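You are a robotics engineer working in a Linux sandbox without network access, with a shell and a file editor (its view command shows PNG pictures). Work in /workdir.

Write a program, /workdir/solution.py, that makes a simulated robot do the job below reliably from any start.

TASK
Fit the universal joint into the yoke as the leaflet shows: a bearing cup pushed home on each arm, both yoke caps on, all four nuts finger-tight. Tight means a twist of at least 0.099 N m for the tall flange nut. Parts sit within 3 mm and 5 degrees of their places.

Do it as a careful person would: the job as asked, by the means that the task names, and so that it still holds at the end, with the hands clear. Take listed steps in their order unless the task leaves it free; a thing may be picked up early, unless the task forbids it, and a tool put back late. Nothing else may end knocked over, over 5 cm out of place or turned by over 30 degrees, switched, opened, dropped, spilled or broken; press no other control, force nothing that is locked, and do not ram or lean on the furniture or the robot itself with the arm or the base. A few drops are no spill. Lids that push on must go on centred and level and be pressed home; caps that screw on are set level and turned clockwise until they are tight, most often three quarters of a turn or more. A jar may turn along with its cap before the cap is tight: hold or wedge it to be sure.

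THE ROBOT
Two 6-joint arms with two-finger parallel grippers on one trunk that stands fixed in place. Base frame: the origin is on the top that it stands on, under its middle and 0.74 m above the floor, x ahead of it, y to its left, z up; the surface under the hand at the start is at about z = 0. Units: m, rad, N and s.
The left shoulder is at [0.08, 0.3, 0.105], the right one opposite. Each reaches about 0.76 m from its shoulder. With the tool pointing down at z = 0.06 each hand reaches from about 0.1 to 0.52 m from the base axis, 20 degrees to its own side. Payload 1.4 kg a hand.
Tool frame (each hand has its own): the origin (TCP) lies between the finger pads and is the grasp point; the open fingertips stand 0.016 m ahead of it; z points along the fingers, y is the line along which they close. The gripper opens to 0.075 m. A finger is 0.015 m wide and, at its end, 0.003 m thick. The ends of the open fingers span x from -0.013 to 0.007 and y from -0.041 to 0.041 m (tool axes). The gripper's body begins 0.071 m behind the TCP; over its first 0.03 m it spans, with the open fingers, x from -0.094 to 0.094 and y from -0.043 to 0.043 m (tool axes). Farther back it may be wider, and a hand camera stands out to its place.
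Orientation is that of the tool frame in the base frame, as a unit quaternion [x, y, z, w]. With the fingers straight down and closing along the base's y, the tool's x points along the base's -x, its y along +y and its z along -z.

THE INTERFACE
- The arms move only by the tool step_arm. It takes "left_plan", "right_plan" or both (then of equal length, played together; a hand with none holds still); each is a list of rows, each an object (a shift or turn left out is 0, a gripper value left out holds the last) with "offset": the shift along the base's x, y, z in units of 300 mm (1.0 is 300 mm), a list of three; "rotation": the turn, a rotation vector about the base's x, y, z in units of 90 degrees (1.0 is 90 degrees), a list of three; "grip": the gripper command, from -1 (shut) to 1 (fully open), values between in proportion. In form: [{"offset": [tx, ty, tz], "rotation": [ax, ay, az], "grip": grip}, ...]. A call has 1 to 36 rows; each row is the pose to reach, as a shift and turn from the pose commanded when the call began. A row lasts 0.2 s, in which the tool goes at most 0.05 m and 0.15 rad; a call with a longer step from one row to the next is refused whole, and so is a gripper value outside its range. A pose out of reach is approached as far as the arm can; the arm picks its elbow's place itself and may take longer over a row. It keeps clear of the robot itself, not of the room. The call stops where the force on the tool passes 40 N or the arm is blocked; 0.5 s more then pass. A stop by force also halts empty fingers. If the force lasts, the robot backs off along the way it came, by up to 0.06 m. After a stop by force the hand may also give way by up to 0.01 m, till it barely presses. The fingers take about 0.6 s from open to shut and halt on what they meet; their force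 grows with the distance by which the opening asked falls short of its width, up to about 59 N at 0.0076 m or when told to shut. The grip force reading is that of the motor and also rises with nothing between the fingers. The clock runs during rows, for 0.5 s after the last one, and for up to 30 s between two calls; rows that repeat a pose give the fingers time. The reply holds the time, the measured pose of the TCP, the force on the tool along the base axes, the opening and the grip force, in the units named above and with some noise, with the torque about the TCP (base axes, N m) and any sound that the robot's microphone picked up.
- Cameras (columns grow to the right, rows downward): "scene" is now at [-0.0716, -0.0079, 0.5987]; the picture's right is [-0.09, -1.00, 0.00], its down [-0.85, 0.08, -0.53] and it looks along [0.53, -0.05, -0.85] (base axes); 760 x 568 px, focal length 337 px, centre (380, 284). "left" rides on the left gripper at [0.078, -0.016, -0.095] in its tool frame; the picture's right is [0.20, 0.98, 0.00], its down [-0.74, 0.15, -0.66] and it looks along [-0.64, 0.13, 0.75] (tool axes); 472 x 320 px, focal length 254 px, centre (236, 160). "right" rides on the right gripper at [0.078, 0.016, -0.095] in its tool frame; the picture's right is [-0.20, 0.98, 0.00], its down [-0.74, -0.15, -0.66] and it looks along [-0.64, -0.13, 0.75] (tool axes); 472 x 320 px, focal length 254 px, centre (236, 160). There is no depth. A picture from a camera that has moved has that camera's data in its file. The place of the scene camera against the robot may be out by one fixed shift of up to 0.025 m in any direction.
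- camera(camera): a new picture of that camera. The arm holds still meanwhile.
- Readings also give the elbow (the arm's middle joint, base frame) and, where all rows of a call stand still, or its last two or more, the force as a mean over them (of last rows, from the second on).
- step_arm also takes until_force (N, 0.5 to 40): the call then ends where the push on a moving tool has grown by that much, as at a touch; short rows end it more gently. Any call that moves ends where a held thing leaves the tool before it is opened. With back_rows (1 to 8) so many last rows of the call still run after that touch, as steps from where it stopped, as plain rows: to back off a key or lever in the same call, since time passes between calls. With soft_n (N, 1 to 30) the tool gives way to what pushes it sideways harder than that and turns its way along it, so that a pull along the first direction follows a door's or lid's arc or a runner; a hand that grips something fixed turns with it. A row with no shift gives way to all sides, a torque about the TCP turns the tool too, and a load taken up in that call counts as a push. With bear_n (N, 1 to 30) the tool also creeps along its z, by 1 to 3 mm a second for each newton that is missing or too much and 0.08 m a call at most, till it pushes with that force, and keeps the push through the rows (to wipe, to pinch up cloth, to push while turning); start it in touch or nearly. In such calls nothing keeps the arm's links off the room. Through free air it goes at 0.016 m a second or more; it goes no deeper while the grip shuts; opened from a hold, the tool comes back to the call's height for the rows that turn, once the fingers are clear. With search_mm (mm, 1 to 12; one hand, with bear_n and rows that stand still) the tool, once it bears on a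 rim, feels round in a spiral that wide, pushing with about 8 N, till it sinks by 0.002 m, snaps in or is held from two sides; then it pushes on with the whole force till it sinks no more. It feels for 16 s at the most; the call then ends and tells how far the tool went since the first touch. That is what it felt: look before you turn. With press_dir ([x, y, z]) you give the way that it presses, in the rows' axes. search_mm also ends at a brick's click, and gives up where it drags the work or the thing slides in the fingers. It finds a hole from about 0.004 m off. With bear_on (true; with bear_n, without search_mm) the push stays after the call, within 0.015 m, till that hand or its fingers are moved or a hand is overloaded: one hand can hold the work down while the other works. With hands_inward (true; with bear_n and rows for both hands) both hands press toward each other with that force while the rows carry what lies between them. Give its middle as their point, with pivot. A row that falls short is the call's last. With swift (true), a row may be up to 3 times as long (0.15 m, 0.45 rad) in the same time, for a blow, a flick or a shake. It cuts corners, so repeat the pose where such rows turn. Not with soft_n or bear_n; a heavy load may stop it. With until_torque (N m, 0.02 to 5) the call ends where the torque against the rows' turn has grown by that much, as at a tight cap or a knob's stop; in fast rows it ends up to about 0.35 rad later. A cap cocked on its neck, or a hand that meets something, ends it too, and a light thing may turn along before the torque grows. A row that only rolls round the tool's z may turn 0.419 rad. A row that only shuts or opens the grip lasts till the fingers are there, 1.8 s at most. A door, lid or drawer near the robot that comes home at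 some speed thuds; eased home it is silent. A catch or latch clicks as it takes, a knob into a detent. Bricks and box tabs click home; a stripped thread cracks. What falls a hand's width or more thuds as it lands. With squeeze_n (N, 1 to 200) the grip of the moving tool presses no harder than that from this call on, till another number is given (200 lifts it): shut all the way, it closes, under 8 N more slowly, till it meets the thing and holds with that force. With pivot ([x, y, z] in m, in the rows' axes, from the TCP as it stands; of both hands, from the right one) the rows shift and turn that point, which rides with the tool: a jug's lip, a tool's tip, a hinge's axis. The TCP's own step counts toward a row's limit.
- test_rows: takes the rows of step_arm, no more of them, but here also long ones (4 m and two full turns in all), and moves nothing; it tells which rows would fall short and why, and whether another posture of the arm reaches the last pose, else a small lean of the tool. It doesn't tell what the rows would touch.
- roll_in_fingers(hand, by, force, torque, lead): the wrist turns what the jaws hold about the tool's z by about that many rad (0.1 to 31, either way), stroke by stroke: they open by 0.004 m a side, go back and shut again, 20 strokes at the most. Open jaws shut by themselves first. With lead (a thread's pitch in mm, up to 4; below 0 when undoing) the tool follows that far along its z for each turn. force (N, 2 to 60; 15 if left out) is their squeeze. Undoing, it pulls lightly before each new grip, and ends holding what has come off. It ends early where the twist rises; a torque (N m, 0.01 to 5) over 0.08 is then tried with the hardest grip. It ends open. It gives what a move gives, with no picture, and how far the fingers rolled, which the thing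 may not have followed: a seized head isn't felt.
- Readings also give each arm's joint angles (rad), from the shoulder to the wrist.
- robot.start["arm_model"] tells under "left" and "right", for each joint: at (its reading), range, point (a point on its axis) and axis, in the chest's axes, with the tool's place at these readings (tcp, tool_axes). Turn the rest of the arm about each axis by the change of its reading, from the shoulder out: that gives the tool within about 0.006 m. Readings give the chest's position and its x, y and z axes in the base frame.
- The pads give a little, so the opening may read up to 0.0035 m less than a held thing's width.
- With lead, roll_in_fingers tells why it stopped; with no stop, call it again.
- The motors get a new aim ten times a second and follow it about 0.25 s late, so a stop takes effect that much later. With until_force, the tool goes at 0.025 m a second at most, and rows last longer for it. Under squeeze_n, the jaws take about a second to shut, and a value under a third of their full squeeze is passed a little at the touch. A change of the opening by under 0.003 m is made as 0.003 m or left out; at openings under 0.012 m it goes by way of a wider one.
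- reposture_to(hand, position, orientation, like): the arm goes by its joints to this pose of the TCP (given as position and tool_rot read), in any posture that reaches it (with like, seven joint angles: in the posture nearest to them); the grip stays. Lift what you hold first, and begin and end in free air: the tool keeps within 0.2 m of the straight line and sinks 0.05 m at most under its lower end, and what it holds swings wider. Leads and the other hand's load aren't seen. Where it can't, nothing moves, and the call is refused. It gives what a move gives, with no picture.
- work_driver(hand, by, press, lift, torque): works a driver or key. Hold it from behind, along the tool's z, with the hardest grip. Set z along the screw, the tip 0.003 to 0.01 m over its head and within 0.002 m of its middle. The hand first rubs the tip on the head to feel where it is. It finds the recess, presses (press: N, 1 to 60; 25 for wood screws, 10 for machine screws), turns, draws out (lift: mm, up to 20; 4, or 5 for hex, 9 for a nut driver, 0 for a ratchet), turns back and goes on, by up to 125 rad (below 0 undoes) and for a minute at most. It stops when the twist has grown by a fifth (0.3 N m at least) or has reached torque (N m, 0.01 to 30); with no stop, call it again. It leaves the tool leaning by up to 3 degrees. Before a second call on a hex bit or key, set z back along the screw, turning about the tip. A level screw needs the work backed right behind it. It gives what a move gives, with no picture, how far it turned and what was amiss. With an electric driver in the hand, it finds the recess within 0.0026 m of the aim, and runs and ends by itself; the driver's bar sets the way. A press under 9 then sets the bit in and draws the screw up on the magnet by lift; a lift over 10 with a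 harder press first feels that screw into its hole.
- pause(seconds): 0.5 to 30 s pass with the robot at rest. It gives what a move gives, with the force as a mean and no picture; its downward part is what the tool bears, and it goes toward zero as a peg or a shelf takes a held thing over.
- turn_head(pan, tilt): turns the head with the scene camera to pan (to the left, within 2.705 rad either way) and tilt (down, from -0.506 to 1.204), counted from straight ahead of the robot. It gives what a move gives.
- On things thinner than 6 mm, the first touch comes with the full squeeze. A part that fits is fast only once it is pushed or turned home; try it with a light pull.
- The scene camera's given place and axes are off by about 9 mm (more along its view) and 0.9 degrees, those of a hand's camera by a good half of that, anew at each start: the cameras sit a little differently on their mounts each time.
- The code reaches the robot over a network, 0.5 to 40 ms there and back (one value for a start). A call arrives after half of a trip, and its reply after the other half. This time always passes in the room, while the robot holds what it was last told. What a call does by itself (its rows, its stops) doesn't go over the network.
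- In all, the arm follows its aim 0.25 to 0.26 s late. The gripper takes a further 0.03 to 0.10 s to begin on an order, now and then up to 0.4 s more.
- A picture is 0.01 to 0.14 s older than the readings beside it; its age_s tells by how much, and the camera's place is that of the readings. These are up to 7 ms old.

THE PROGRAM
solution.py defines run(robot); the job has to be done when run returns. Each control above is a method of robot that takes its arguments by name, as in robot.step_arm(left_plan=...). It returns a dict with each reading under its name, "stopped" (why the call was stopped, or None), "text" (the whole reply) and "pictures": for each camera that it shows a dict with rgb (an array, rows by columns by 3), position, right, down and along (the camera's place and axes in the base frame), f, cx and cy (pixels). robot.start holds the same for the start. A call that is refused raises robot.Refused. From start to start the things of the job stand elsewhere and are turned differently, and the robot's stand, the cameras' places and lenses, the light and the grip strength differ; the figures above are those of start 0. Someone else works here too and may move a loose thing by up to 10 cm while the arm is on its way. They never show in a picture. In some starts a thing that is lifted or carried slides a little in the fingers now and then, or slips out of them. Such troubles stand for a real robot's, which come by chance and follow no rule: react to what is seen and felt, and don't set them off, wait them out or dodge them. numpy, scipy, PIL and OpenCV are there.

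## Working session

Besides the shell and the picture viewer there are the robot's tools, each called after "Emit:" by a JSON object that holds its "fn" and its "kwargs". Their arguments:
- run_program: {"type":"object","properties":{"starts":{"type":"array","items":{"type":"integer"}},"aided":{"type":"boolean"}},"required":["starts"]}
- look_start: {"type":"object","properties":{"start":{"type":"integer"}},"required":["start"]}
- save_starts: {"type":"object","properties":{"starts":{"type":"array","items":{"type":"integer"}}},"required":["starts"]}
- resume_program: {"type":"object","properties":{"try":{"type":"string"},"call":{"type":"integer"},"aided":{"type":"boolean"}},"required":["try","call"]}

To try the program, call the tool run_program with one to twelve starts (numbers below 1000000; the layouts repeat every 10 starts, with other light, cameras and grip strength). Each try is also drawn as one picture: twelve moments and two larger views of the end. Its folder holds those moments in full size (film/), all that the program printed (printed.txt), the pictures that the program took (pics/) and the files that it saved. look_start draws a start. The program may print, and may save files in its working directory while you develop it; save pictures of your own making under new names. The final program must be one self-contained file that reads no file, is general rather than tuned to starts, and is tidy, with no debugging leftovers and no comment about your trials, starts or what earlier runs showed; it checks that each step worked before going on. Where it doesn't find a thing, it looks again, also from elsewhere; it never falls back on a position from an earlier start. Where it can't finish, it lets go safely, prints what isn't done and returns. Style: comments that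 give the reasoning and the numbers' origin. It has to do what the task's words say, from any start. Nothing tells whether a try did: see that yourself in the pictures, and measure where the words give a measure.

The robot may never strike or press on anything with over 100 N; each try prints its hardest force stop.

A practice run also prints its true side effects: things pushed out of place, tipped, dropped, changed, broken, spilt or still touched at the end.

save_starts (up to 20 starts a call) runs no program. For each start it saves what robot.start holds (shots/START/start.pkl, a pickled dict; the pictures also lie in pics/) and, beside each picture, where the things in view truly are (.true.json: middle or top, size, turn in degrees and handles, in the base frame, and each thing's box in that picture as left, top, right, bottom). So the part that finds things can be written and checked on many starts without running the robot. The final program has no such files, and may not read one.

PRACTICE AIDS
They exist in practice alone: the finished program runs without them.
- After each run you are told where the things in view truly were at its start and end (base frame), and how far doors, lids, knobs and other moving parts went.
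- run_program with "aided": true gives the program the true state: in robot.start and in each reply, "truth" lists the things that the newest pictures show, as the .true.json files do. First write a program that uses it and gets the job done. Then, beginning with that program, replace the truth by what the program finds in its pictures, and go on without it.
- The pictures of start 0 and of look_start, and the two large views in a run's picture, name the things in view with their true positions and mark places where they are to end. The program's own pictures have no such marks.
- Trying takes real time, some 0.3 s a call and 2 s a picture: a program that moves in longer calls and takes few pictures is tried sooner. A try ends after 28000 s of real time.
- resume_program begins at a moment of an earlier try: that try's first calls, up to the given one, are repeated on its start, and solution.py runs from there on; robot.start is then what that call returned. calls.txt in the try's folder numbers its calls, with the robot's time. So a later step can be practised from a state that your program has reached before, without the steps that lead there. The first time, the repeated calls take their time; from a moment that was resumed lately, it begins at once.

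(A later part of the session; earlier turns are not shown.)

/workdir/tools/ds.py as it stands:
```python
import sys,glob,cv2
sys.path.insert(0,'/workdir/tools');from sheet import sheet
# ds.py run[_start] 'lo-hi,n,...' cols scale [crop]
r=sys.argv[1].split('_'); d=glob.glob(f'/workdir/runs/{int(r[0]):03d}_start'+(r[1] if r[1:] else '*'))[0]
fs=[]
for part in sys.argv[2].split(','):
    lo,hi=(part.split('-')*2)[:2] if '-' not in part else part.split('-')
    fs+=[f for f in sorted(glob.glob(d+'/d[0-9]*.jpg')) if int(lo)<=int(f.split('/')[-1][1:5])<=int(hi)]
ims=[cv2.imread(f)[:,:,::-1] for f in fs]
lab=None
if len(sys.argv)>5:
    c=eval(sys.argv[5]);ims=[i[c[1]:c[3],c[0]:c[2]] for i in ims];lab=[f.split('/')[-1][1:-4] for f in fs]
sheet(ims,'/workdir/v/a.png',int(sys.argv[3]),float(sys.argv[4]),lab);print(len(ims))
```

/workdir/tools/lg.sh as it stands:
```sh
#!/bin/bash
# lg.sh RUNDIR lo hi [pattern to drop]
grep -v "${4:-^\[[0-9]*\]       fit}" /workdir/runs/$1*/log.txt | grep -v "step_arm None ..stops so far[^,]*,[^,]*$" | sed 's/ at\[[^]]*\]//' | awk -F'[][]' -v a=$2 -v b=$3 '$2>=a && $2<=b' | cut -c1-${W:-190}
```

```bash
cd /workdir && W=200 tools/lg.sh 033_start19 1196 1290 xxx | grep -v "glide\|travel" | head -150
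```

```text
[1196]       fit YOKE 0.00 n0 [0.0 0.0 0.0 0.0 0.0 0.0]
[1196]       fit NUT 0.91 n79 [-0.3 -0.4 -0.3 -0.2 0.2 -0.7]
[1196]       locate merit 1.33
[1196]    relocate -> [151.3 -465.5 6.2 -0.2 0.3 19.3] (0.2s) truth [2 4 1] y170.0 t0
[1198]       fit YOKE 0.00 n0 [0.0 0.0 0.0 0.0 0.0 0.0]
[1198]       fit NUT 0.93 n79 [-0.2 -0.1 -0.3 -0.3 0.3 -0.4]
[1198]       locate merit 1.40
[1198]    relocate -> [151.1 -465.6 6.2 -0.2 0.3 18.9] (0.2s) truth [2 5 1] y170.0 t0
[1200]       fit YOKE 0.00 n0 [0.0 0.0 0.0 0.0 0.0 0.0]
[1200]       fit NUT 0.99 n79 [0.5 0.8 -0.6 -0.3 0.2 0.6]
[1200]       locate merit 1.41
[1200]    relocate -> [151.6 -464.9 5.9 -0.3 0.2 19.5] (0.2s) truth [1 4 1] y170.0 t0
[1201]    open_to 0 ->  (0.0s) w=12.2 g=27.5 F=[1.0, -2.0, 0.1] M=[0.02, -0.01, 0.0]
[1202] > put t=2037.8 real=1961
[1203]       fit YOKE 0.00 n0 [0.0 0.0 0.0 0.0 0.0 0.0]
[1203]       fit NUT 0.96 n62 [-0.1 0.1 0.3 -1.1 0.3 0.0]
[1203]    watch ->  (0.1s) UNTIED held[0.4 -0.1 -0.1 0.1 -0.9 -0.0] off seat[331.5 -145.2 -58.4] truth [1 3 0] y169.0 t0
[1203]    put -> Choice(0.4 right w=None short=0.0  place[0.0 0.0 0.0 -0.0 -0.0 -120.0]) (0.0s) 
[1203] > insert Choice(0.4 right w=None short=0.0  place[0.0 0.0 0.0 -0.0 -0.0 -120.0]) t=2037.8 real=1961
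[1204] > line_up Choice(0.4 right w=None short=0.0  place[0.0 0.0 0.0 -0.0 -0.0 -120.0]) [0.0 0.0 0.7] [4.2 -0.1 14.0 -151.6 -87.5 12.0] t=2044.1 real=1967
[1205]       fit YOKE 0.97 n34 [-0.3 -0.4 -1.8 0.0 0.0 0.2]
[1205]       fit YOKE 0.97 n34 [-0.3 -0.4 -1.8 0.0 0.0 0.2]
[1205]       fit NUT 1.00 n62 [-0.3 -0.2 0.3 0.2 -0.4 0.0]
[1205]    watch ->  (0.2s) UNTIED held[0.7 -0.0 -0.4 0.0 -1.3 -0.0] off seat[1.2 -2.3 18.3] truth [-1 0 4] y-60.0 t1
[1207]       fit YOKE 0.85 n32 [-0.5 -0.6 -1.8 0.0 -0.0 0.2]
[1207]       fit YOKE 0.85 n32 [-0.5 -0.6 -1.7 0.0 -0.0 0.2]
[1207]       fit NUT 0.98 n62 [0.0 -0.0 0.1 0.2 -0.5 0.0]
[1207]    watch ->  (0.3s) UNTIED held[0.7 -0.0 -0.5 0.0 -1.9 -0.0] off seat[-0.7 0.8 12.6] truth [-1 0 3] y-60.0 t1
[1209]       fit YOKE 0.98 n37 [-0.3 -1.3 -1.8 0.1 -0.0 0.3]
[1209]       fit YOKE 0.98 n37 [-0.3 -1.3 -1.8 0.1 -0.0 0.3]
[1209]       fit NUT 0.95 n62 [-0.1 -0.0 0.1 0.1 -0.3 0.0]
[1209]    watch ->  (0.3s) UNTIED held[0.8 -0.0 -0.6 0.0 -2.2 -0.0] off seat[0.4 0.9 10.2] truth [-1 0 4] y-60.0 t1
[1211]       fit YOKE 1.00 n26 [-0.6 -0.7 -1.0 0.1 -0.0 0.1]
[1211]       fit YOKE 1.00 n27 [-0.6 -0.7 -1.4 0.1 -0.0 0.2]
[1211]       fit NUT 0.94 n62 [-0.0 -0.0 0.1 0.1 -0.2 0.0]
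[1211]    watch ->  (0.3s) UNTIED held[0.8 -0.0 -0.7 0.0 -2.5 -0.0] off seat[-0.0 0.1 8.8] truth [-0 0 3] y-60.0 t1
[1211] PRINT Working on the fourth nut: the yoke does not show from here.
[1211] > put t=2048.4 real=1974
[1212]       fit YOKE 0.96 n27 [-0.6 -0.6 -0.9 0.1 -0.0 0.1]
[1212]       fit YOKE 1.00 n28 [-0.6 -0.8 -1.5 0.1 -0.0 0.3]
[1212]       fit NUT 0.96 n62 [-0.0 -0.0 0.1 0.1 -0.2 0.0]
[1212]    watch ->  (0.3s) UNTIED held[0.8 -0.0 -0.8 0.0 -2.6 -0.0] off seat[0.0 0.1 8.9] truth [-0 0 3] y-60.0 t1
[1212]    put -> Choice(0.4 right w=None short=0.0  place[0.0 0.0 0.0 0.0 0.0 -60.0]) (0.0s) 
[1212] > insert Choice(0.4 right w=None short=0.0  place[0.0 0.0 0.0 0.0 0.0 -60.0]) t=2048.4 real=1975
[1213] > line_up Choice(0.4 right w=None short=0.0  place[0.0 0.0 0.0 0.0 0.0 -60.0]) [0.0 0.0 0.7] [4.6 -0.0 13.3 -152.4 -88.0 9.8] t=2053.0 real=1978
[1214]       fit YOKE 1.00 n29 [-0.1 -0.1 -2.3 0.1 0.3 0.1]
[1214]       fit YOKE 1.00 n27 [-0.1 -0.1 -2.2 0.1 0.3 0.0]
[1214]       fit NUT 1.00 n62 [-0.0 0.2 -0.3 -0.0 -0.0 -0.0]
[1214]    watch ->  (0.3s) UNTIED held[0.7 0.0 -0.5 0.0 -2.6 0.0] off seat[0.5 -0.0 15.3] truth [-0 -1 3] y-1.0 t3
[1216]       fit YOKE 0.97 n40 [0.4 -0.4 -2.6 0.0 0.4 -0.2]
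[1216]       fit YOKE 0.97 n40 [0.4 -0.4 -2.7 0.0 0.4 -0.2]
[1216]       fit NUT 0.95 n62 [-0.0 0.2 -0.2 0.0 -0.0 -0.0]
[1216]    watch ->  (0.3s) UNTIED held[0.5 0.0 -0.3 0.0 -2.7 0.0] off seat[-0.5 -0.0 13.3] truth [-1 -0 3] y0.0 t3
[1218]       fit YOKE 0.97 n39 [0.7 -1.0 -2.6 -0.0 0.3 -0.2]
[1218]       fit YOKE 0.97 n39 [0.7 -1.0 -2.6 -0.0 0.3 -0.2]
[1218]       fit NUT 0.99 n62 [-0.0 0.0 -0.0 -0.1 -0.0 -0.0]
[1218]    watch ->  (0.3s) UNTIED held[0.5 0.0 -0.3 0.0 -2.6 0.0] off seat[0.3 -0.1 10.8] truth [-1 0 3] y0.0 t3
[1220]       fit YOKE 1.00 n34 [0.5 -0.9 -2.8 0.1 0.4 -0.2]
[1220]       fit YOKE 1.00 n31 [0.5 -0.9 -2.9 0.1 0.4 -0.2]
[1220]       fit NUT 0.96 n62 [-0.0 -0.0 0.0 -0.1 -0.0 -0.0]
[1220]    watch ->  (0.3s) UNTIED held[0.5 0.0 -0.3 0.0 -2.5 -0.0] off seat[0.1 0.1 8.6] truth [-1 0 3] y0.0 t2
[1220] PRINT Working on the fourth nut: the yoke does not show from here.
[1220] > put t=2057.3 real=1985
[1221]       fit YOKE 1.00 n31 [0.5 -0.9 -2.8 0.1 0.4 -0.2]
[1221]       fit YOKE 1.00 n31 [0.5 -0.9 -2.8 0.1 0.4 -0.2]
[1221]       fit NUT 0.98 n62 [-0.0 -0.0 0.0 -0.1 -0.0 -0.0]
[1221]    watch ->  (0.3s) UNTIED held[0.6 0.0 -0.3 0.0 -2.5 0.0] off seat[0.1 0.1 8.6] truth [-1 0 3] y0.0 t2
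[1221]    pick nut[172.0 -136.0 6.5 0.0 0.0 0.0] truth [78 3 85] y46.0 t0 -> Choice(0.7 left w=0.013000000000000001 short=None grasp[-1.6 2.8 14.2 76.4 132.3 -20.5]) (0.2s) 
[1221]    put -> Choice(3.6 right w=None short=None  place[172.0 -136.0 6.5 0.0 0.0 180.0]) (0.7s) 
[1221] > put_down Choice(3.6 right w=None short=None  place[172.0 -136.0 6.5 0.0 0.0 180.0]) t=2057.3 real=1986
[1223]       fit YOKE 0.89 n118 [-0.2 0.8 -0.7 0.1 -0.0 0.1]
[1223]       fit YOKE 0.88 n119 [-0.2 0.8 -0.8 0.1 -0.0 0.1]
[1223]       fit NUT 0.93 n62 [-0.0 -0.1 0.1 -0.1 -0.0 0.0]
[1223]    watch ->  (0.3s) held[0.6 0.0 -0.4 0.1 -2.4 -0.1] off seat[1.7 -124.9 -56.4] truth [-0 -0 0] y-30.0 t3
[1226]    press ->  (0.0s) 0.1N miss[-0.0 0.2 0.3 0.0 0.0 0.0] w=12.2 g=26.8 F=[-1.5, -2.1, 3.7] M=[0.0, -0.04, -0.04]
[1227]    open_to 0.0272 ->  (0.0s) w=27.1 g=0.1 F=[-0.2, -0.2, -0.3] M=[-0.04, -0.01, -0.01]
[1228] > pick t=2070.1 real=1999
[1228]    find nut [172.5 -136.4 6.5] -> nut[172.5 -136.4 6.5 0.0 0.0 179.8] truth [-1 -1 1] y-30.0 t0 (0.0s) 
[1228]    pick nut[172.5 -136.4 6.5 0.0 0.0 179.8] truth [-1 -1 1] y-30.0 t0 -> Choice(0.7 left w=0.013000000000000001 short=None grasp[1.6 -2.8 14.2 -139.3 80.4 37.3]) (0.2s) 
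[1228] > park t=2070.1 real=1999
[1230]    open_to 0.0750 ->  (0.0s) w=75.0 g=0.0 F=[0.2, -0.9, -1.5] M=[0.05, -0.03, 0.03]
[1232]    open_to 0.0270 ->  (0.0s) w=27.0 g=0.1 F=[-0.7, -0.3, 0.0] M=[-0.01, -0.01, 0.0]
[1234]       fit YOKE 0.77 n130 [0.0 -0.8 0.1 0.1 -0.1 -0.0]
[1234]       fit YOKE 0.76 n130 [0.0 -0.8 0.1 0.1 -0.1 -0.0]
[1234] > confirm  nut[172.5 -136.4 6.5 0.0 0.0 179.8] truth [-1 -1 1] y-30.0 t0 t=2090.6 real=2024
[1234]    identify  [172.5 -136.4 6.5] -> nut[172.2 -138.1 6.5 0.0 0.0 1.7] truth [-0 1 0] y-30.0 t0 (3.9s) 
[1234]       fit NUT 0.95 n80 [-0.3 -1.8 -0.2 -0.2 -0.1 3.2]
[1234]       locate merit 1.44
[1234]    relocate -> [172.2 -138.2 6.3 -0.1 0.3 179.0] (0.1s) truth [-0 1 1] y-30.0 t0
[1236]       fit YOKE 0.84 n105 [-0.2 -1.2 -0.1 0.1 -0.1 -0.1]
[1236]       fit YOKE 0.83 n105 [-0.2 -1.2 -0.1 0.1 -0.1 -0.1]
[1236]       fit NUT 0.94 n80 [-0.0 -0.3 -0.0 -0.2 -0.0 -2.5]
[1236]       locate merit 1.47
[1236]    relocate -> [172.2 -138.4 6.5 0.1 -0.3 -179.5] (0.1s) truth [-0 1 1] y-30.0 t0
[1238]       fit YOKE 0.79 n94 [-0.6 -1.2 0.4 0.1 -0.2 -0.0]
[1238]       fit YOKE 0.79 n96 [-0.5 -1.3 0.4 0.2 -0.1 0.1]
[1238]       fit NUT 0.97 n80 [0.3 0.4 -0.1 -0.1 -0.0 -0.4]
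[1238]       locate merit 1.44
[1238]    relocate -> [172.5 -138.0 6.4 0.0 -0.2 -179.9] (0.1s) truth [-1 1 1] y-30.0 t0
[1240]       fit YOKE 0.81 n93 [-0.5 -1.3 1.0 0.1 -0.1 0.1]
[1240]       fit YOKE 0.81 n99 [-0.6 -1.2 1.1 0.1 -0.2 0.1]
[1240]       fit NUT 0.92 n79 [-0.0 0.1 -0.1 -0.1 -0.0 3.1]
[1240]       locate merit 1.41
[1240]    relocate -> [172.4 -137.9 6.4 -0.0 0.2 179.1] (0.1s) truth [-0 1 1] y-30.0 t0
[1242]       fit YOKE 0.80 n101 [1.7 -0.1 1.1 0.0 -0.2 0.1]
[1242]       fit YOKE 0.76 n101 [-0.5 0.9 2.0 0.0 -0.1 -0.2]
[1242]       fit NUT 0.98 n79 [0.1 -0.9 -0.1 -0.1 0.0 0.7]
[1242]       locate merit 1.46
[1242]    relocate -> [172.5 -138.7 6.4 0.0 0.2 179.8] (0.1s) truth [-1 2 1] y-30.0 t0
[1243]    open_to 0 ->  (0.0s) w=12.2 g=28.3 F=[0.0, 2.0, 0.5] M=[-0.03, 0.01, 0.02]
[1244] > put t=2105.0 real=2045
[1245]       fit YOKE 0.83 n136 [1.1 0.3 1.6 0.1 -0.0 0.0]
[1245]       fit YOKE 0.78 n111 [4.3 -1.2 1.2 0.2 0.5 0.6]
[1245]       fit NUT 0.94 n58 [0.1 0.1 0.2 -0.3 -0.0 -0.1]
[1245]    watch ->  (0.3s) held[-1.2 0.2 -0.1 0.1 -0.5 0.0] off seat[6.1 -123.1 -58.7] truth [-2 2 1] y-31.0 t0
[1245]    put -> Choice(0.3 left w=None short=0.0  place[0.0 0.0 0.0 0.0 0.0 -60.0]) (0.0s) 
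[1245] > insert Choice(0.3 left w=None short=0.0  place[0.0 0.0 0.0 0.0 0.0 -60.0]) t=2105.0 real=2046
[1246] > line_up Choice(0.3 left w=None short=0.0  place[0.0 0.0 0.0 0.0 0.0 -60.0]) [0.0 0.0 0.7] [3.1 0.2 13.8 139.7 -80.6 -36.9] t=2109.5 real=2053
[1247]       fit YOKE 0.87 n61 [1.8 1.5 -0.0 -0.1 0.1 0.4]
[1247]       fit YOKE 0.74 n69 [3.7 1.1 -1.5 0.1 -0.1 -0.0]
[1247]       fit NUT 0.90 n57 [0.0 0.2 0.0 -0.2 -0.1 -0.1]
[1247]    watch ->  (0.3s) held[-1.1 0.2 -0.2 0.1 -0.6 0.0] off seat[3.0 -3.4 18.6] truth [-2 1 1] y-1.0 t1
[1249]       fit YOKE 0.96 n49 [2.0 1.5 -0.2 -0.0 0.1 0.5]
[1249]       fit YOKE 0.94 n49 [2.0 1.5 -0.1 -0.0 0.1 0.5]
[1249]       fit NUT 0.84 n58 [0.0 0.2 0.0 -0.1 0.0 -0.0]
[1249]    watch ->  (0.3s) held[-1.1 0.2 -0.2 0.1 -0.7 -0.0] off seat[-0.3 0.0 13.9] truth [-2 1 1] y0.0 t0
[1251]       fit YOKE 0.89 n54 [1.6 1.6 -0.2 0.0 0.2 0.3]
[1251]       fit YOKE 0.73 n63 [2.4 1.3 -1.3 0.2 0.3 0.3]
[1251]       fit NUT 0.84 n58 [-0.1 0.3 0.1 -0.1 -0.1 -0.0]
[1251]    watch ->  (0.3s) held[-0.9 0.2 -0.4 0.1 -0.8 -0.0] off seat[-1.8 0.9 10.3] truth [-2 0 1] y0.0 t0
[1253]       fit YOKE 0.89 n46 [1.5 1.3 0.7 0.0 0.3 0.4]
[1253]       fit YOKE 0.89 n47 [1.5 1.4 0.7 -0.0 0.3 0.4]
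[1253]       fit NUT 0.91 n59 [0.0 0.2 0.0 -0.1 -0.0 -0.0]
[1253]    watch ->  (0.3s) held[-0.9 0.2 -0.5 0.1 -0.8 -0.0] off seat[-0.8 0.0 6.9] truth [-2 1 1] y0.0 t1
[1255]       fit YOKE 0.93 n50 [-0.4 0.7 0.7 0.1 0.2 0.1]
[1255]       fit YOKE 0.92 n48 [-0.5 0.6 0.7 0.1 0.2 0.1]
[1255]       fit NUT 0.92 n59 [0.1 0.2 -0.0 -0.1 0.0 -0.0]
[1255]    watch ->  (0.3s) held[-0.9 0.2 -0.4 0.1 -0.8 -0.0] off seat[0.0 1.0 7.1] truth [-2 1 1] y0.0 t1
[1257]       fit YOKE 0.73 n51 [-0.2 0.4 0.7 0.1 0.2 0.2]
[1257]       fit YOKE 0.91 n46 [-0.6 0.5 0.9 0.0 0.1 0.1]
[1257]       fit NUT 0.87 n59 [0.1 0.2 0.0 -0.1 -0.0 -0.0]
[1257]    watch ->  (0.3s) held[-0.9 0.2 -0.5 0.1 -0.9 -0.0] off seat[-0.1 0.7 8.0] truth [-2 1 1] y0.0 t1
[1257] > work_in Choice(0.3 left w=None short=0.0  place[0.0 0.0 0.0 0.0 0.0 -60.0]) [0.0 0.0 0.7] t=2116.8 real=2067
[1258]    press ->  (0.0s) 0.0N miss[-0.7 -0.1 1.0 0.0 -0.1 0.1] w=12.2 g=28.1 F=[1.2, -3.4, 0.9] M=[0.0, 0.04, 0.04]
[1259]       fit YOKE 0.86 n61 [0.7 0.9 0.2 0.1 0.0 0.4]
[1259]       fit YOKE 0.86 n62 [0.7 0.9 0.2 0.0 0.0 0.4]
[1259]       fit NUT 0.91 n58 [0.2 0.1 -0.0 -0.1 0.0 -0.0]
[1259]    watch ->  (0.3s) held[-1.0 0.2 -0.4 0.1 -0.9 0.0] off seat[0.6 -1.6 3.8] truth [-1 1 1] y0.0 t1
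[1260]    press ->  (0.0s) 0.0N miss[0.2 -2.1 4.4 -0.7 -0.5 -0.3] w=12.2 g=27.9 F=[1.6, -3.9, 5.4] M=[0.06, 0.05, 0.01]
[1261]       fit YOKE 0.80 n67 [1.0 1.6 -0.0 -0.0 -0.2 -0.0]
```

```bash
cd /workdir && python3 tools/ds.py 33_19 '1204,1208,1213,1217,1226,1232,1260,1270,1280' 3 0.5; ls runs/033_start19/d12* | tr '\n' ' '
```

```text
runs/033_start19/d1200.jpg runs/033_start19/d1203.jpg runs/033_start19/d1205.jpg runs/033_start19/d1207.jpg runs/033_start19/d1209.jpg runs/033_start19/d1211.jpg runs/033_start19/d1212.jpg runs/033_start19/d1214.jpg runs/033_start19/d1216.jpg runs/033_start19/d1218.jpg runs/033_start19/d1220.jpg runs/033_start19/d1221.jpg runs/033_start19/d1223.jpg runs/033_start19/d1234.jpg runs/033_start19/d1236.jpg runs/033_start19/d1238.jpg runs/033_start19/d1240.jpg runs/033_start19/d1242.jpg runs/033_start19/d1245.jpg runs/033_start19/d1247.jpg runs/033_start19/d1249.jpg runs/033_start19/d1251.jpg runs/033_start19/d1253.jpg runs/033_start19/d1255.jpg runs/033_start19/d1257.jpg runs/033_start19/d1259.jpg runs/033_start19/d1261.jpg runs/033_start19/d1263.jpg runs/033_start19/d1265.jpg runs/033_start19/d1267.jpg runs/033_start19/d1269.jpg runs/033_start19/d1271.jpg runs/033_start19/d1273.jpg runs/033_start19/d1275.jpg runs/033_start19/d1277.jpg runs/033_start19/d1279.jpg runs/033_start19/d1285.jpg runs/033_start19/d1287.jpg runs/033_start19/d1291.jpg runs/033_start19/d1293.jpg runs/033_start19/d1299.jpg Traceback (most recent call last):
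  File "/workdir/tools/ds.py", line 13, in <module>
    sheet(ims,'/workdir/v/a.png',int(sys.argv[3]),float(sys.argv[4]),lab);print(len(ims))
    ~~~~~^^^^^^^^^^^^^^^^^^^^^^^^^^^^^^^^^^^^^^^^^^^^^^^^^^^^^^^^^^^^^^^^
  File "/workdir/tools/sheet.py", line 5, in sheet
    h=max(i.shape[0] for i in ims);w=max(i.shape[1] for i in ims);rows=-(-len(ims)//cols)
ValueError: max() iterable argument is empty
```

```bash
cd /workdir && python3 tools/ds.py 33_19 '1205,1211,1220,1253,1261,1277' 3 0.55
```

```text
6
```

View /workdir/v/a.png

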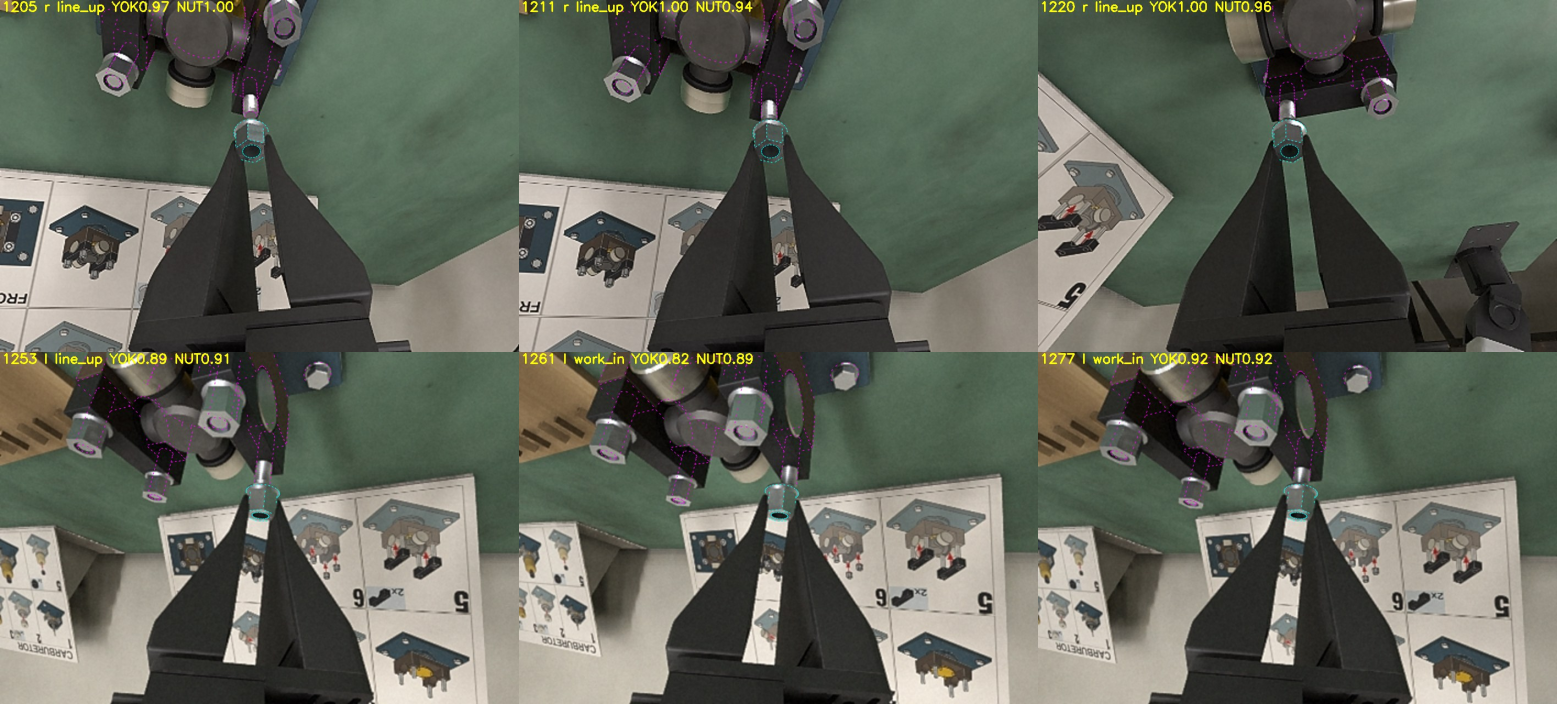

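```bash
cd /workdir && W=200 tools/lg.sh 033_start19 1259 1290 | head -70
```

```text
[1259]    watch ->  (0.3s) held[-1.0 0.2 -0.4 0.1 -0.9 0.0] off seat[0.6 -1.6 3.8] truth [-1 1 1] y0.0 t1
[1260]    press ->  (0.0s) 0.0N miss[0.2 -2.1 4.4 -0.7 -0.5 -0.3] w=12.2 g=27.9 F=[1.6, -3.9, 5.4] M=[0.06, 0.05, 0.01]
[1261]    watch ->  (0.3s) held[-1.0 0.2 -0.3 0.1 -1.0 -0.0] off seat[3.0 -0.1 3.4] truth [-2 1 2] y0.0 t1
[1262]    press ->  (0.0s) 2.0N miss[-1.5 1.1 0.4 0.5 -0.1 -0.1] w=12.2 g=28.8 F=[2.2, -4.6, 5.2] M=[0.02, 0.01, -0.03]
[1263]    watch ->  (0.3s) held[-1.0 0.2 -0.4 0.1 -1.0 -0.0] off seat[-1.8 -1.4 3.7] truth [-2 0 1] y0.0 t1
[1264]    press ->  (0.0s) 4.0N miss[-2.1 2.4 -0.1 0.9 0.2 0.0] w=12.2 g=28.3 F=[2.4, -3.8, 7.1] M=[0.04, -0.04, -0.02]
[1265]    watch ->  (0.3s) held[-1.0 0.2 -0.4 0.1 -0.9 0.0] off seat[-2.7 -1.2 3.6] truth [-2 0 1] y0.0 t1
[1265] < work_in 0.0036
[1266]    glide ->  (0.0s) miss[-0.2 0.9 0.5 0.1 -0.2 -0.1] w=12.2 g=28.4 F=[2.0, -3.9, 0.9] M=[0.04, 0.0, -0.02]
[1266] > line_up Choice(0.3 left w=None short=0.0  place[0.0 0.0 0.0 0.0 0.0 -60.0]) [-0.0 1.0 0.7] [3.1 0.2 13.8 139.7 -80.6 -36.9] t=2139.0 real=2099
[1267]    watch ->  (0.3s) held[-0.9 0.2 -0.5 0.1 -0.9 -0.0] off seat[-1.2 -0.9 15.3] truth [-1 1 1] y0.0 t1
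[1268]    glide ->  (0.0s) miss[-0.1 0.1 0.7 0.2 -0.1 0.2] w=12.2 g=28.7 F=[2.5, -6.0, 1.4] M=[0.03, 0.0, 0.01]
[1269]    watch ->  (0.3s) held[-0.9 0.2 -0.5 0.0 -1.0 0.0] off seat[-0.7 -0.5 13.0] truth [-1 0 1] y0.0 t0
[1270]    glide ->  (0.0s) miss[-0.1 -0.4 1.9 0.1 -0.2 -0.0] w=12.2 g=28.3 F=[1.5, -3.6, 1.1] M=[0.07, 0.0, 0.05]
[1271]    watch ->  (0.3s) held[-0.8 0.2 -0.6 0.0 -1.0 -0.0] off seat[-0.3 -0.9 13.2] truth [-1 1 1] y0.0 t0
[1272]    glide ->  (0.0s) miss[0.4 -0.0 -1.1 0.0 -0.1 -0.0] w=12.2 g=28.0 F=[2.2, -4.1, 1.0] M=[0.03, -0.03, 0.05]
[1273]    watch ->  (0.3s) held[-0.9 0.2 -0.5 0.1 -1.0 -0.0] off seat[-1.0 0.4 7.1] truth [-1 1 1] y0.0 t1
[1273] > work_in Choice(0.3 left w=None short=0.0  place[0.0 0.0 0.0 0.0 0.0 -60.0]) [-0.0 1.0 0.7] t=2143.4 real=2108
[1274]    press ->  (0.0s) 0.0N miss[1.6 -1.7 1.6 -0.6 -0.2 0.1] w=12.2 g=28.3 F=[1.1, -1.8, 1.4] M=[-0.02, -0.05, 0.05]
[1275]    watch ->  (0.3s) held[-1.0 0.2 -0.4 0.1 -0.9 -0.0] off seat[0.3 2.8 4.3] truth [-2 0 1] y0.0 t1
[1276]    press ->  (0.0s) 2.0N miss[0.5 -1.0 -1.8 -0.4 0.1 -0.1] w=12.2 g=28.4 F=[1.0, -3.8, 1.8] M=[0.05, 0.02, -0.04]
[1277]    watch ->  (0.3s) held[-1.0 0.2 -0.3 0.1 -1.0 -0.0] off seat[-0.0 1.4 2.2] truth [-1 1 1] y0.0 t1
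[1278]    press ->  (0.0s) 2.0N miss[0.8 -1.3 -0.6 -0.4 0.1 -0.1] w=12.2 g=28.7 F=[-1.1, 3.7, -2.2] M=[-0.1, -0.05, -0.02]
[1279]    watch ->  (0.3s) held[-0.8 0.2 -0.4 0.0 -1.0 0.0] off seat[0.0 1.0 1.4] truth [-1 0 1] y0.0 t0
[1279] < work_in 0.0014
[1280]    press ->  (0.0s) 0.1N miss[1.3 -0.4 -0.3 -0.3 -0.1 0.1] w=12.2 g=28.0 F=[-1.9, 2.0, -2.2] M=[-0.05, -0.06, 0.01]
[1281]    open_to 0.0192 ->  (0.0s) w=19.2 g=0.2 F=[0.0, 0.4, 0.7] M=[0.0, -0.02, -0.01]
[1282]    glide ->  (0.0s) miss[1.1 -0.9 -1.4 -0.6 -0.1 -0.4] w=19.2 g=0.0 F=[1.2, -0.5, -1.9] M=[0.01, -0.08, -0.02]
[1282] > finish t=2162.9 real=2135
[1282] > check t=2162.9 real=2135
[1282] > visit [296.0 -133.1 111.0] nut[298.2 -133.6 100.1 -0.4 -0.5 -90.0] truth [-2 0 -1] y0.0 t0 [0.0 0.0 1000.0] t=2162.9 real=2135
[1283]    open_to 0.0750 ->  (0.0s) w=74.8 g=0.0 F=[0.2, -0.6, -0.1] M=[-0.03, -0.02, -0.01]
[1284]    travel ->  (0.2s) left miss[0.9 -1.0 -1.3 -0.1 0.0 0.5] q=[-62 25 67 60 -11 -20] w=74.8 g=0.1 F=[-0.9, 1.4, -1.7] M=[-0.02, -0.02, 0.07]
[1285] > visit [296.0 -133.1 111.0] nut[298.2 -133.6 100.1 -0.4 -0.5 -90.0] truth [-2 0 -1] y0.0 t0 [0.0 0.0 1000.0] t=2165.7 real=2139
[1286]    travel ->  (0.1s) left miss[-0.4 0.7 -0.3 0.6 -0.2 -0.3] q=[-53 21 74 61 27 77] w=74.8 g=0.0 F=[2.7, -3.4, 1.3] M=[0.03, -0.04, 0.05]
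[1287]       through 0.33 score 0.31 along 0.56
[1287]    measure -> [296.9 -130.6 99.5 -0.8 -0.2 -88.9] (0.3s) off seat[-2.5 1.0 0.5] truth [-1 -2 -0] y0.0 t0
[1287] > screw t=2170.0 real=2144
[1287] > park t=2170.0 real=2144
[1288]    travel ->  (0.1s) left miss[-0.4 -1.3 1.1 0.0 -0.3 -0.5] q=[-0 23 75 81 -1 0] w=74.8 g=0.0 F=[6.0, -0.2, 2.3] M=[-0.02, 0.04, -0.02]
[1289]    open_to 0.0220 ->  (0.0s) w=22.3 g=0.1 F=[0.0, -0.3, -0.3] M=[0.01, 0.01, 0.0]
[1290]    travel ->  (0.4s) right miss[-1.2 -1.3 -1.3 -0.2 0.0 -0.5] q=[45 6 97 77 0 -106] w=22.3 g=0.1 F=[2.1, 1.0, 1.3] M=[0.0, 0.0, -0.04]
```

```bash
cd /workdir && W=210 tools/lg.sh 033_start19 385 432 xxx | grep -v "YOKE" | head -120
```

```text
[385]       fit CAP 0.92 n74 [0.0 -0.1 -0.1 0.1 0.2 -0.1]
[385]    watch ->  (0.3s) held[-9.1 -0.1 13.6 -0.0 1.0 0.1] off seat[-0.5 -0.5 11.9] truth [-0 1 1] y0.0 t0
[386]    press ->  (0.0s) 0.0N miss[1.0 -1.3 1.2 -0.4 -0.4 -0.4] w=15.0 g=50.6 F=[-0.8, 2.9, 2.2] M=[-0.06, 0.06, 0.0]
[387]       fit CAP 0.93 n24 [0.1 0.1 -0.4 -0.0 0.1 0.1]
[387]    watch ->  (0.3s) held[-8.9 0.1 13.9 -0.0 1.1 -0.1] off seat[0.8 0.5 -0.1] truth [0 0 1] y0.0 t0
[387] < work_in -0.0001
[388]    press ->  (0.0s) 1.0N miss[-0.5 -0.5 0.1 0.1 0.1 -0.1] w=15.0 g=51.1 F=[0.2, 2.9, 1.0] M=[0.0, 0.03, -0.05]
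[389]    open_to 0.0220 ->  (0.0s) w=22.1 g=0.2 F=[-0.4, -1.0, -1.2] M=[0.02, 0.0, 0.0]
[390]    glide ->  (0.0s) miss[2.6 1.3 0.1 0.2 -0.5 0.3] w=22.1 g=0.0 F=[0.6, -1.5, -3.1] M=[0.06, 0.0, 0.04]
[390] > finish t=701.2 real=671
[390] > check t=701.2 real=671
[390] > visit [272.9 -199.1 87.5] cap[273.2 -199.1 75.4 -0.4 -0.3 -0.2] truth [1 0 1] y0.0 t0 [0.0 0.0 1000.0] t=701.2 real=671
[391]    open_to 0.0750 ->  (0.0s) w=75.0 g=0.1 F=[-0.4, 0.4, 0.2] M=[0.0, 0.02, -0.02]
[392]    travel ->  (0.2s) right miss[-0.9 -0.5 -1.1 -0.5 0.4 -0.1] q=[26 -35 131 50 6 39] w=75.0 g=0.1 F=[0.3, 1.3, 0.8] M=[-0.03, 0.02, -0.03]
[393]       fit CAP 0.96 n117 [0.1 0.1 -0.0 -0.4 0.4 -0.7]
[393]       fit CAP 0.97 n87 [0.1 0.0 -0.2 0.2 -0.1 -0.5]
[393]       fit CAP 0.94 n114 [0.7 0.0 -1.6 -0.7 1.2 -0.7]
[393]       through 0.30 score 0.44 along 0.59
[393]    measure -> [273.0 -199.0 75.3 0.2 -0.1 -0.5] (0.2s) off seat[0.1 0.0 -0.2] truth [1 -0 1] y0.0 t0
[393] > achieve the second cap t=704.7 real=674
[393] > pick t=704.7 real=674
[393] > visit [175.9 152.7 8.0] t=704.7 real=674
[394]    travel ->  (0.1s) right miss[1.1 -0.3 1.2 0.3 -0.6 -0.2] q=[59 41 70 58 -22 64] w=75.0 g=0.0 F=[-0.4, -1.6, 0.4] M=[-0.02, -0.05, 0.01]
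[395] > take_in  [175.9 152.7 8.0] t=709.8 real=678
[395]    identify  [180.3 155.8 8.0] -> cap[178.6 154.5 9.5 0.0 0.0 134.7] truth [1 0 1] y135.0 t0 (3.2s) 
[395] < take_in 
[395]    find cap [272.9 -166.1 -0.0] -> cap[178.6 154.5 9.5 0.0 0.0 134.7] truth [1 0 1] y135.0 t0 (3.8s) 
[395]    pick cap[178.6 154.5 9.5 0.0 0.0 134.7] truth [1 0 1] y135.0 t0 -> Choice(0.5 right w=0.016 short=None grasp[-24.4 0.0 14.9 0.0 140.0 0.0]) (0.1s) 
[396]    open_to 0.0300 ->  (0.0s) w=30.4 g=0.0 F=[-0.9, -1.4, 1.5] M=[0.01, -0.01, -0.01]
[397]    travel ->  (0.1s) right miss[-1.1 -0.1 -0.6 -0.4 0.0 -0.4] q=[64 39 70 56 -37 -65] w=30.4 g=0.2 F=[4.6, 7.6, 0.6] M=[-0.07, -0.01, 0.01]
[398] > confirm  cap[178.6 154.5 9.5 0.0 0.0 134.7] truth [1 0 1] y135.0 t0 t=721.2 real=688
[398]    identify  [178.6 154.5 9.5] -> cap[177.3 156.4 9.5 0.0 0.0 134.9] truth [3 -1 1] y135.0 t0 (3.4s) 
[398]       fit CAP 0.95 n144 [-1.3 1.9 -5.4 0.2 0.8 0.2]
[398]       locate merit 1.75
[398]    relocate -> [177.3 156.4 4.1 1.0 0.1 134.9] (0.1s) truth [3 -1 6] y135.0 t0
[399]    glide ->  (0.0s) miss[-0.4 0.7 2.0 0.2 -0.4 0.2] w=30.4 g=0.0 F=[0.0, 1.2, 2.0] M=[-0.06, -0.03, -0.03]
[400]       fit CAP 0.95 n144 [1.6 -1.0 -5.9 0.1 0.6 -0.1]
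[400]       locate merit 1.74
[400]    relocate -> [178.9 155.4 3.6 0.7 0.1 134.8] (0.2s) truth [1 -0 6] y135.0 t0
[401]    glide ->  (0.0s) miss[0.1 0.4 0.8 0.1 0.0 -0.1] w=30.4 g=0.0 F=[-1.2, -0.5, 1.0] M=[-0.05, 0.01, -0.01]
[402]       fit CAP 0.56 n144 [12.8 -14.0 -1.3 0.0 -0.0 -0.9]
[402]       locate merit 1.04
[402]    relocate -> [191.7 141.4 8.2 0.0 -0.1 133.9] (0.2s) truth [-12 14 2] y135.0 t0
[403]    glide ->  (0.0s) miss[-0.5 -0.1 -2.8 -0.3 0.4 -0.0] w=30.4 g=0.0 F=[2.3, 3.6, -0.1] M=[-0.01, -0.01, -0.03]
[404]       fit CAP 0.62 n144 [-3.9 4.8 -3.9 -0.1 0.1 0.4]
[404]       locate merit 1.19
[404]    relocate -> [187.8 146.2 5.6 0.1 0.1 134.3] (0.3s) truth [-8 9 4] y135.0 t0
[405]    glide ->  (0.0s) miss[0.7 -2.0 1.1 0.1 0.0 -0.0] w=30.4 g=0.1 F=[-1.7, -4.0, -0.2] M=[-0.02, 0.01, -0.01]
[406]       fit CAP 0.74 n144 [-2.3 0.6 -2.8 -0.3 0.0 0.1]
[406]       locate merit 1.33
[406]    relocate -> [185.4 146.7 6.7 -0.1 0.3 134.4] (0.2s) truth [-6 8 3] y135.0 t0
[407]    glide ->  (0.0s) miss[0.6 1.6 1.6 0.5 -0.3 0.4] w=30.4 g=0.2 F=[-3.0, -4.4, 0.0] M=[0.05, 0.0, 0.02]
[408]       fit CAP 0.56 n144 [-0.1 0.1 -4.6 0.0 0.0 0.3]
[408]       locate merit 1.14
[408]    relocate -> [185.3 146.8 4.9 0.0 -0.0 134.7] (0.2s) truth [-5 8 5] y135.0 t0
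[409]    glide ->  (0.0s) miss[-0.9 -0.5 -0.2 -0.1 -0.0 0.0] w=30.4 g=0.1 F=[1.4, 1.6, 2.2] M=[-0.05, 0.03, 0.0]
[410]       fit CAP 0.59 n144 [7.3 -9.2 -1.1 -0.0 -0.0 -0.5]
[410]       locate merit 1.09
[410]    relocate -> [192.6 137.6 8.4 -0.0 -0.0 134.3] (0.2s) truth [-13 17 2] y135.0 t0
[411]    open_to 0 ->  (0.0s) w=15.4 g=30.8 F=[0.9, 2.3, 0.6] M=[-0.09, -0.03, 0.0]
[412]    open_to 0 ->  (0.0s) w=15.3 g=50.9 F=[2.3, 2.1, 1.4] M=[-0.09, 0.0, 0.0]
[413]    glide ->  (0.0s) miss[-1.3 -2.0 -4.5 -0.3 0.1 0.0] w=15.3 g=50.9 F=[0.5, 0.4, -2.4] M=[0.02, -0.01, 0.03]
[413] > put t=739.1 real=705
[414]       fit CAP 0.42 n82 [-0.6 0.3 -0.4 -0.0 0.1 -0.5]
[414]       fit CAP 0.45 n79 [-0.2 -0.1 -1.2 0.5 0.2 -0.6]
[414]       fit CAP 0.39 n80 [-0.2 0.1 -0.4 0.3 0.0 -0.5]
[414]       fit CAP 0.36 n82 [-0.7 0.4 -0.1 0.1 -0.2 -0.7]
[414]       fit CAP 0.50 n81 [-0.4 0.1 -0.8 -0.1 -0.0 -0.7]
[414]    watch ->  (0.6s) UNTIED held[6.0 0.2 -10.6 0.3 -0.1 0.4] off seat[-81.8 269.4 -37.1] truth [-13 16 1] y133.0 t0
[414]    put -> Choice(1.0 right w=None short=0.006  place[0.0 0.0 0.0 0.0 0.0 0.0]) (0.0s) 
[414] > insert Choice(1.0 right w=None short=0.006  place[0.0 0.0 0.0 0.0 0.0 0.0]) t=739.1 real=706
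[415]    travel ->  (0.7s) right miss[-1.1 1.8 2.2 -0.2 0.5 0.7] q=[53 -15 120 48 30 44] w=15.3 g=51.4 F=[-1.7, -3.9, -3.4] M=[0.07, 0.04, 0.05]
[415] > line_up Choice(1.0 right w=None short=0.006  place[0.0 0.0 0.0 0.0 0.0 0.0]) [0.0 0.0 0.7] [-3.1 0.2 16.5 0.7 -140.1 -0.1] t=745.7 real=711
[416]       fit CAP 0.56 n83 [0.9 0.3 0.2 0.0 0.5 -0.6]
[416]       fit CAP 0.62 n87 [0.5 0.1 -0.3 -0.3 0.3 -0.2]
[416]       fit CAP 0.68 n88 [0.4 0.2 -0.5 -0.1 0.9 -0.3]
[416]       fit CAP 0.54 n91 [0.8 0.3 -0.7 -0.2 0.2 -0.7]
[416]       fit CAP 0.48 n86 [0.5 0.3 -0.3 -0.0 1.5 -0.4]
[416]    watch ->  (0.6s) held[6.9 0.2 -4.9 0.2 10.8 0.2] off seat[0.6 3.1 40.6] truth [19 -0 1] y1.0 t1
[416] > put t=745.7 real=712
[417]       fit CAP 0.66 n87 [0.2 0.2 -0.1 -0.1 0.0 -0.2]
[417]       fit CAP 0.78 n85 [-0.3 0.0 -0.1 -0.0 -0.9 -0.3]
[417]       fit CAP 0.63 n87 [0.1 0.2 -0.2 -0.1 0.0 -0.2]
[417]       fit CAP 0.65 n87 [0.2 0.1 -0.3 -0.2 -0.6 -0.1]
[417]       fit CAP 0.55 n83 [0.6 0.3 -0.4 0.1 0.5 -0.9]
[417]    watch ->  (0.6s) held[3.5 0.0 -0.1 0.2 9.9 0.2] off seat[6.2 3.1 39.0] truth [14 -0 2] y1.0 t1
[417]    put -> Choice(0.3 right w=None short=0.0  place[0.0 0.0 0.0 0.0 0.0 0.0]) (0.0s) 
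[417] > insert Choice(0.3 right w=None short=0.0  place[0.0 0.0 0.0 0.0 0.0 0.0]) t=745.7 real=714
[418]    travel ->  (0.1s) right miss[-0.3 -0.5 -1.2 -0.2 0.4 0.0] q=[60 -20 128 42 41 48] w=15.3 g=50.9 F=[1.6, 1.3, 0.8] M=[-0.03, 0.1, 0.04]
[418] > line_up Choice(0.3 right w=None short=0.0  place[0.0 0.0 0.0 0.0 0.0 0.0]) [0.0 0.0 0.7] [-5.6 0.0 27.1 0.4 -130.1 -0.1] t=748.4 real=715
[419]       fit CAP 0.67 n85 [0.2 -0.0 -0.1 -0.1 -0.4 -0.5]
[419]       fit CAP 0.77 n66 [-0.2 0.1 0.3 0.2 0.6 -0.7]
[419]       fit CAP 0.63 n63 [-0.9 0.0 -1.0 0.2 0.3 -0.1]
[419]       fit CAP 0.69 n77 [0.2 0.1 -0.6 -0.0 -0.5 -0.6]
[419]       fit CAP 0.61 n85 [-0.1 -0.0 0.4 0.0 -0.3 -0.3]
[419]    watch ->  (0.6s) held[5.0 0.1 4.4 0.3 20.5 0.6] off seat[2.2 -0.7 38.0] truth [11 -0 8] y0.0 t10
[419] > put t=748.4 real=716
[420]       fit CAP 0.73 n66 [-0.3 0.1 0.0 0.2 0.1 -0.6]
[420]    watch ->  (0.3s) held[5.2 0.1 4.1 0.2 20.6 0.6] off seat[1.9 -0.7 38.0] truth [11 -0 9] y0.0 t10
[420]    put -> Choice(0.3 right w=None short=0.0  place[0.0 0.0 0.0 0.0 0.0 0.0]) (0.0s) 
[420] > insert Choice(0.3 right w=None short=0.0  place[0.0 0.0 0.0 0.0 0.0 0.0]) t=748.4 real=718
[421]    travel ->  (0.2s) right miss[0.2 0.8 0.4 0.1 -0.1 0.0] q=[68 -24 136 34 54 49] w=15.3 g=50.9 F=[0.6, 0.0, 0.7] M=[-0.02, 0.05, 0.05]
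[421] > line_up Choice(0.3 right w=None short=0.0  place[0.0 0.0 0.0 0.0 0.0 0.0]) [0.0 0.0 0.7] [-4.0 0.1 31.2 0.7 -119.4 -0.0] t=750.7 real=719
[422]       fit CAP 0.62 n89 [-0.3 0.1 -0.5 0.1 1.0 -0.4]
[422]       fit CAP 0.60 n81 [1.1 0.1 -1.0 -0.0 0.8 -0.3]
[422]       fit CAP 0.68 n83 [0.5 0.2 -1.1 0.1 1.3 -0.5]
[422]       fit CAP 0.47 n80 [0.6 0.2 -0.4 -0.0 0.5 -0.3]
[422]       fit CAP 0.54 n81 [0.2 0.1 0.6 0.1 -0.1 -0.2]
[422]    watch ->  (0.6s) held[5.7 0.1 4.1 0.2 21.6 0.3] off seat[0.6 0.9 43.1] truth [9 0 11] y0.0 t21
[423]    glide ->  (0.0s) miss[0.8 -1.3 -0.4 -0.2 0.2 0.2] w=15.3 g=51.3 F=[0.4, 2.7, 0.6] M=[-0.04, 0.09, 0.02]
[424]       fit CAP 0.73 n95 [0.0 0.1 -0.0 -0.0 0.0 -0.4]
[424]    watch ->  (0.3s) held[5.7 0.1 4.2 0.3 21.6 0.2] off seat[0.9 -1.7 39.3] truth [9 -0 11] y0.0 t22
[425]    glide ->  (0.0s) miss[-0.1 -0.5 0.6 0.4 -0.3 -0.4] w=15.3 g=51.3 F=[0.7, 2.2, 0.8] M=[-0.04, 0.07, 0.01]
[426]       fit CAP 0.63 n95 [-0.1 0.1 0.0 0.1 0.0 -0.5]
[426]       fit CAP 0.59 n84 [1.3 0.2 -1.0 0.1 0.8 -0.3]
[426]       fit CAP 0.64 n84 [0.5 0.2 -0.1 0.2 0.4 -0.4]
[426]       fit CAP 0.50 n80 [0.6 0.2 0.2 0.0 -0.4 -0.5]
[426]       fit CAP 0.69 n95 [-1.1 0.1 -0.5 0.1 0.1 -0.3]
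[426]    watch ->  (0.6s) held[5.7 0.1 4.1 0.3 21.6 0.3] off seat[-0.4 0.2 38.7] truth [9 -0 12] y-1.0 t23
[427]    glide ->  (0.0s) miss[0.0 0.4 0.6 0.1 -0.3 -0.1] w=15.3 g=50.7 F=[-0.9, -1.2, -0.7] M=[0.01, -0.01, -0.03]
```

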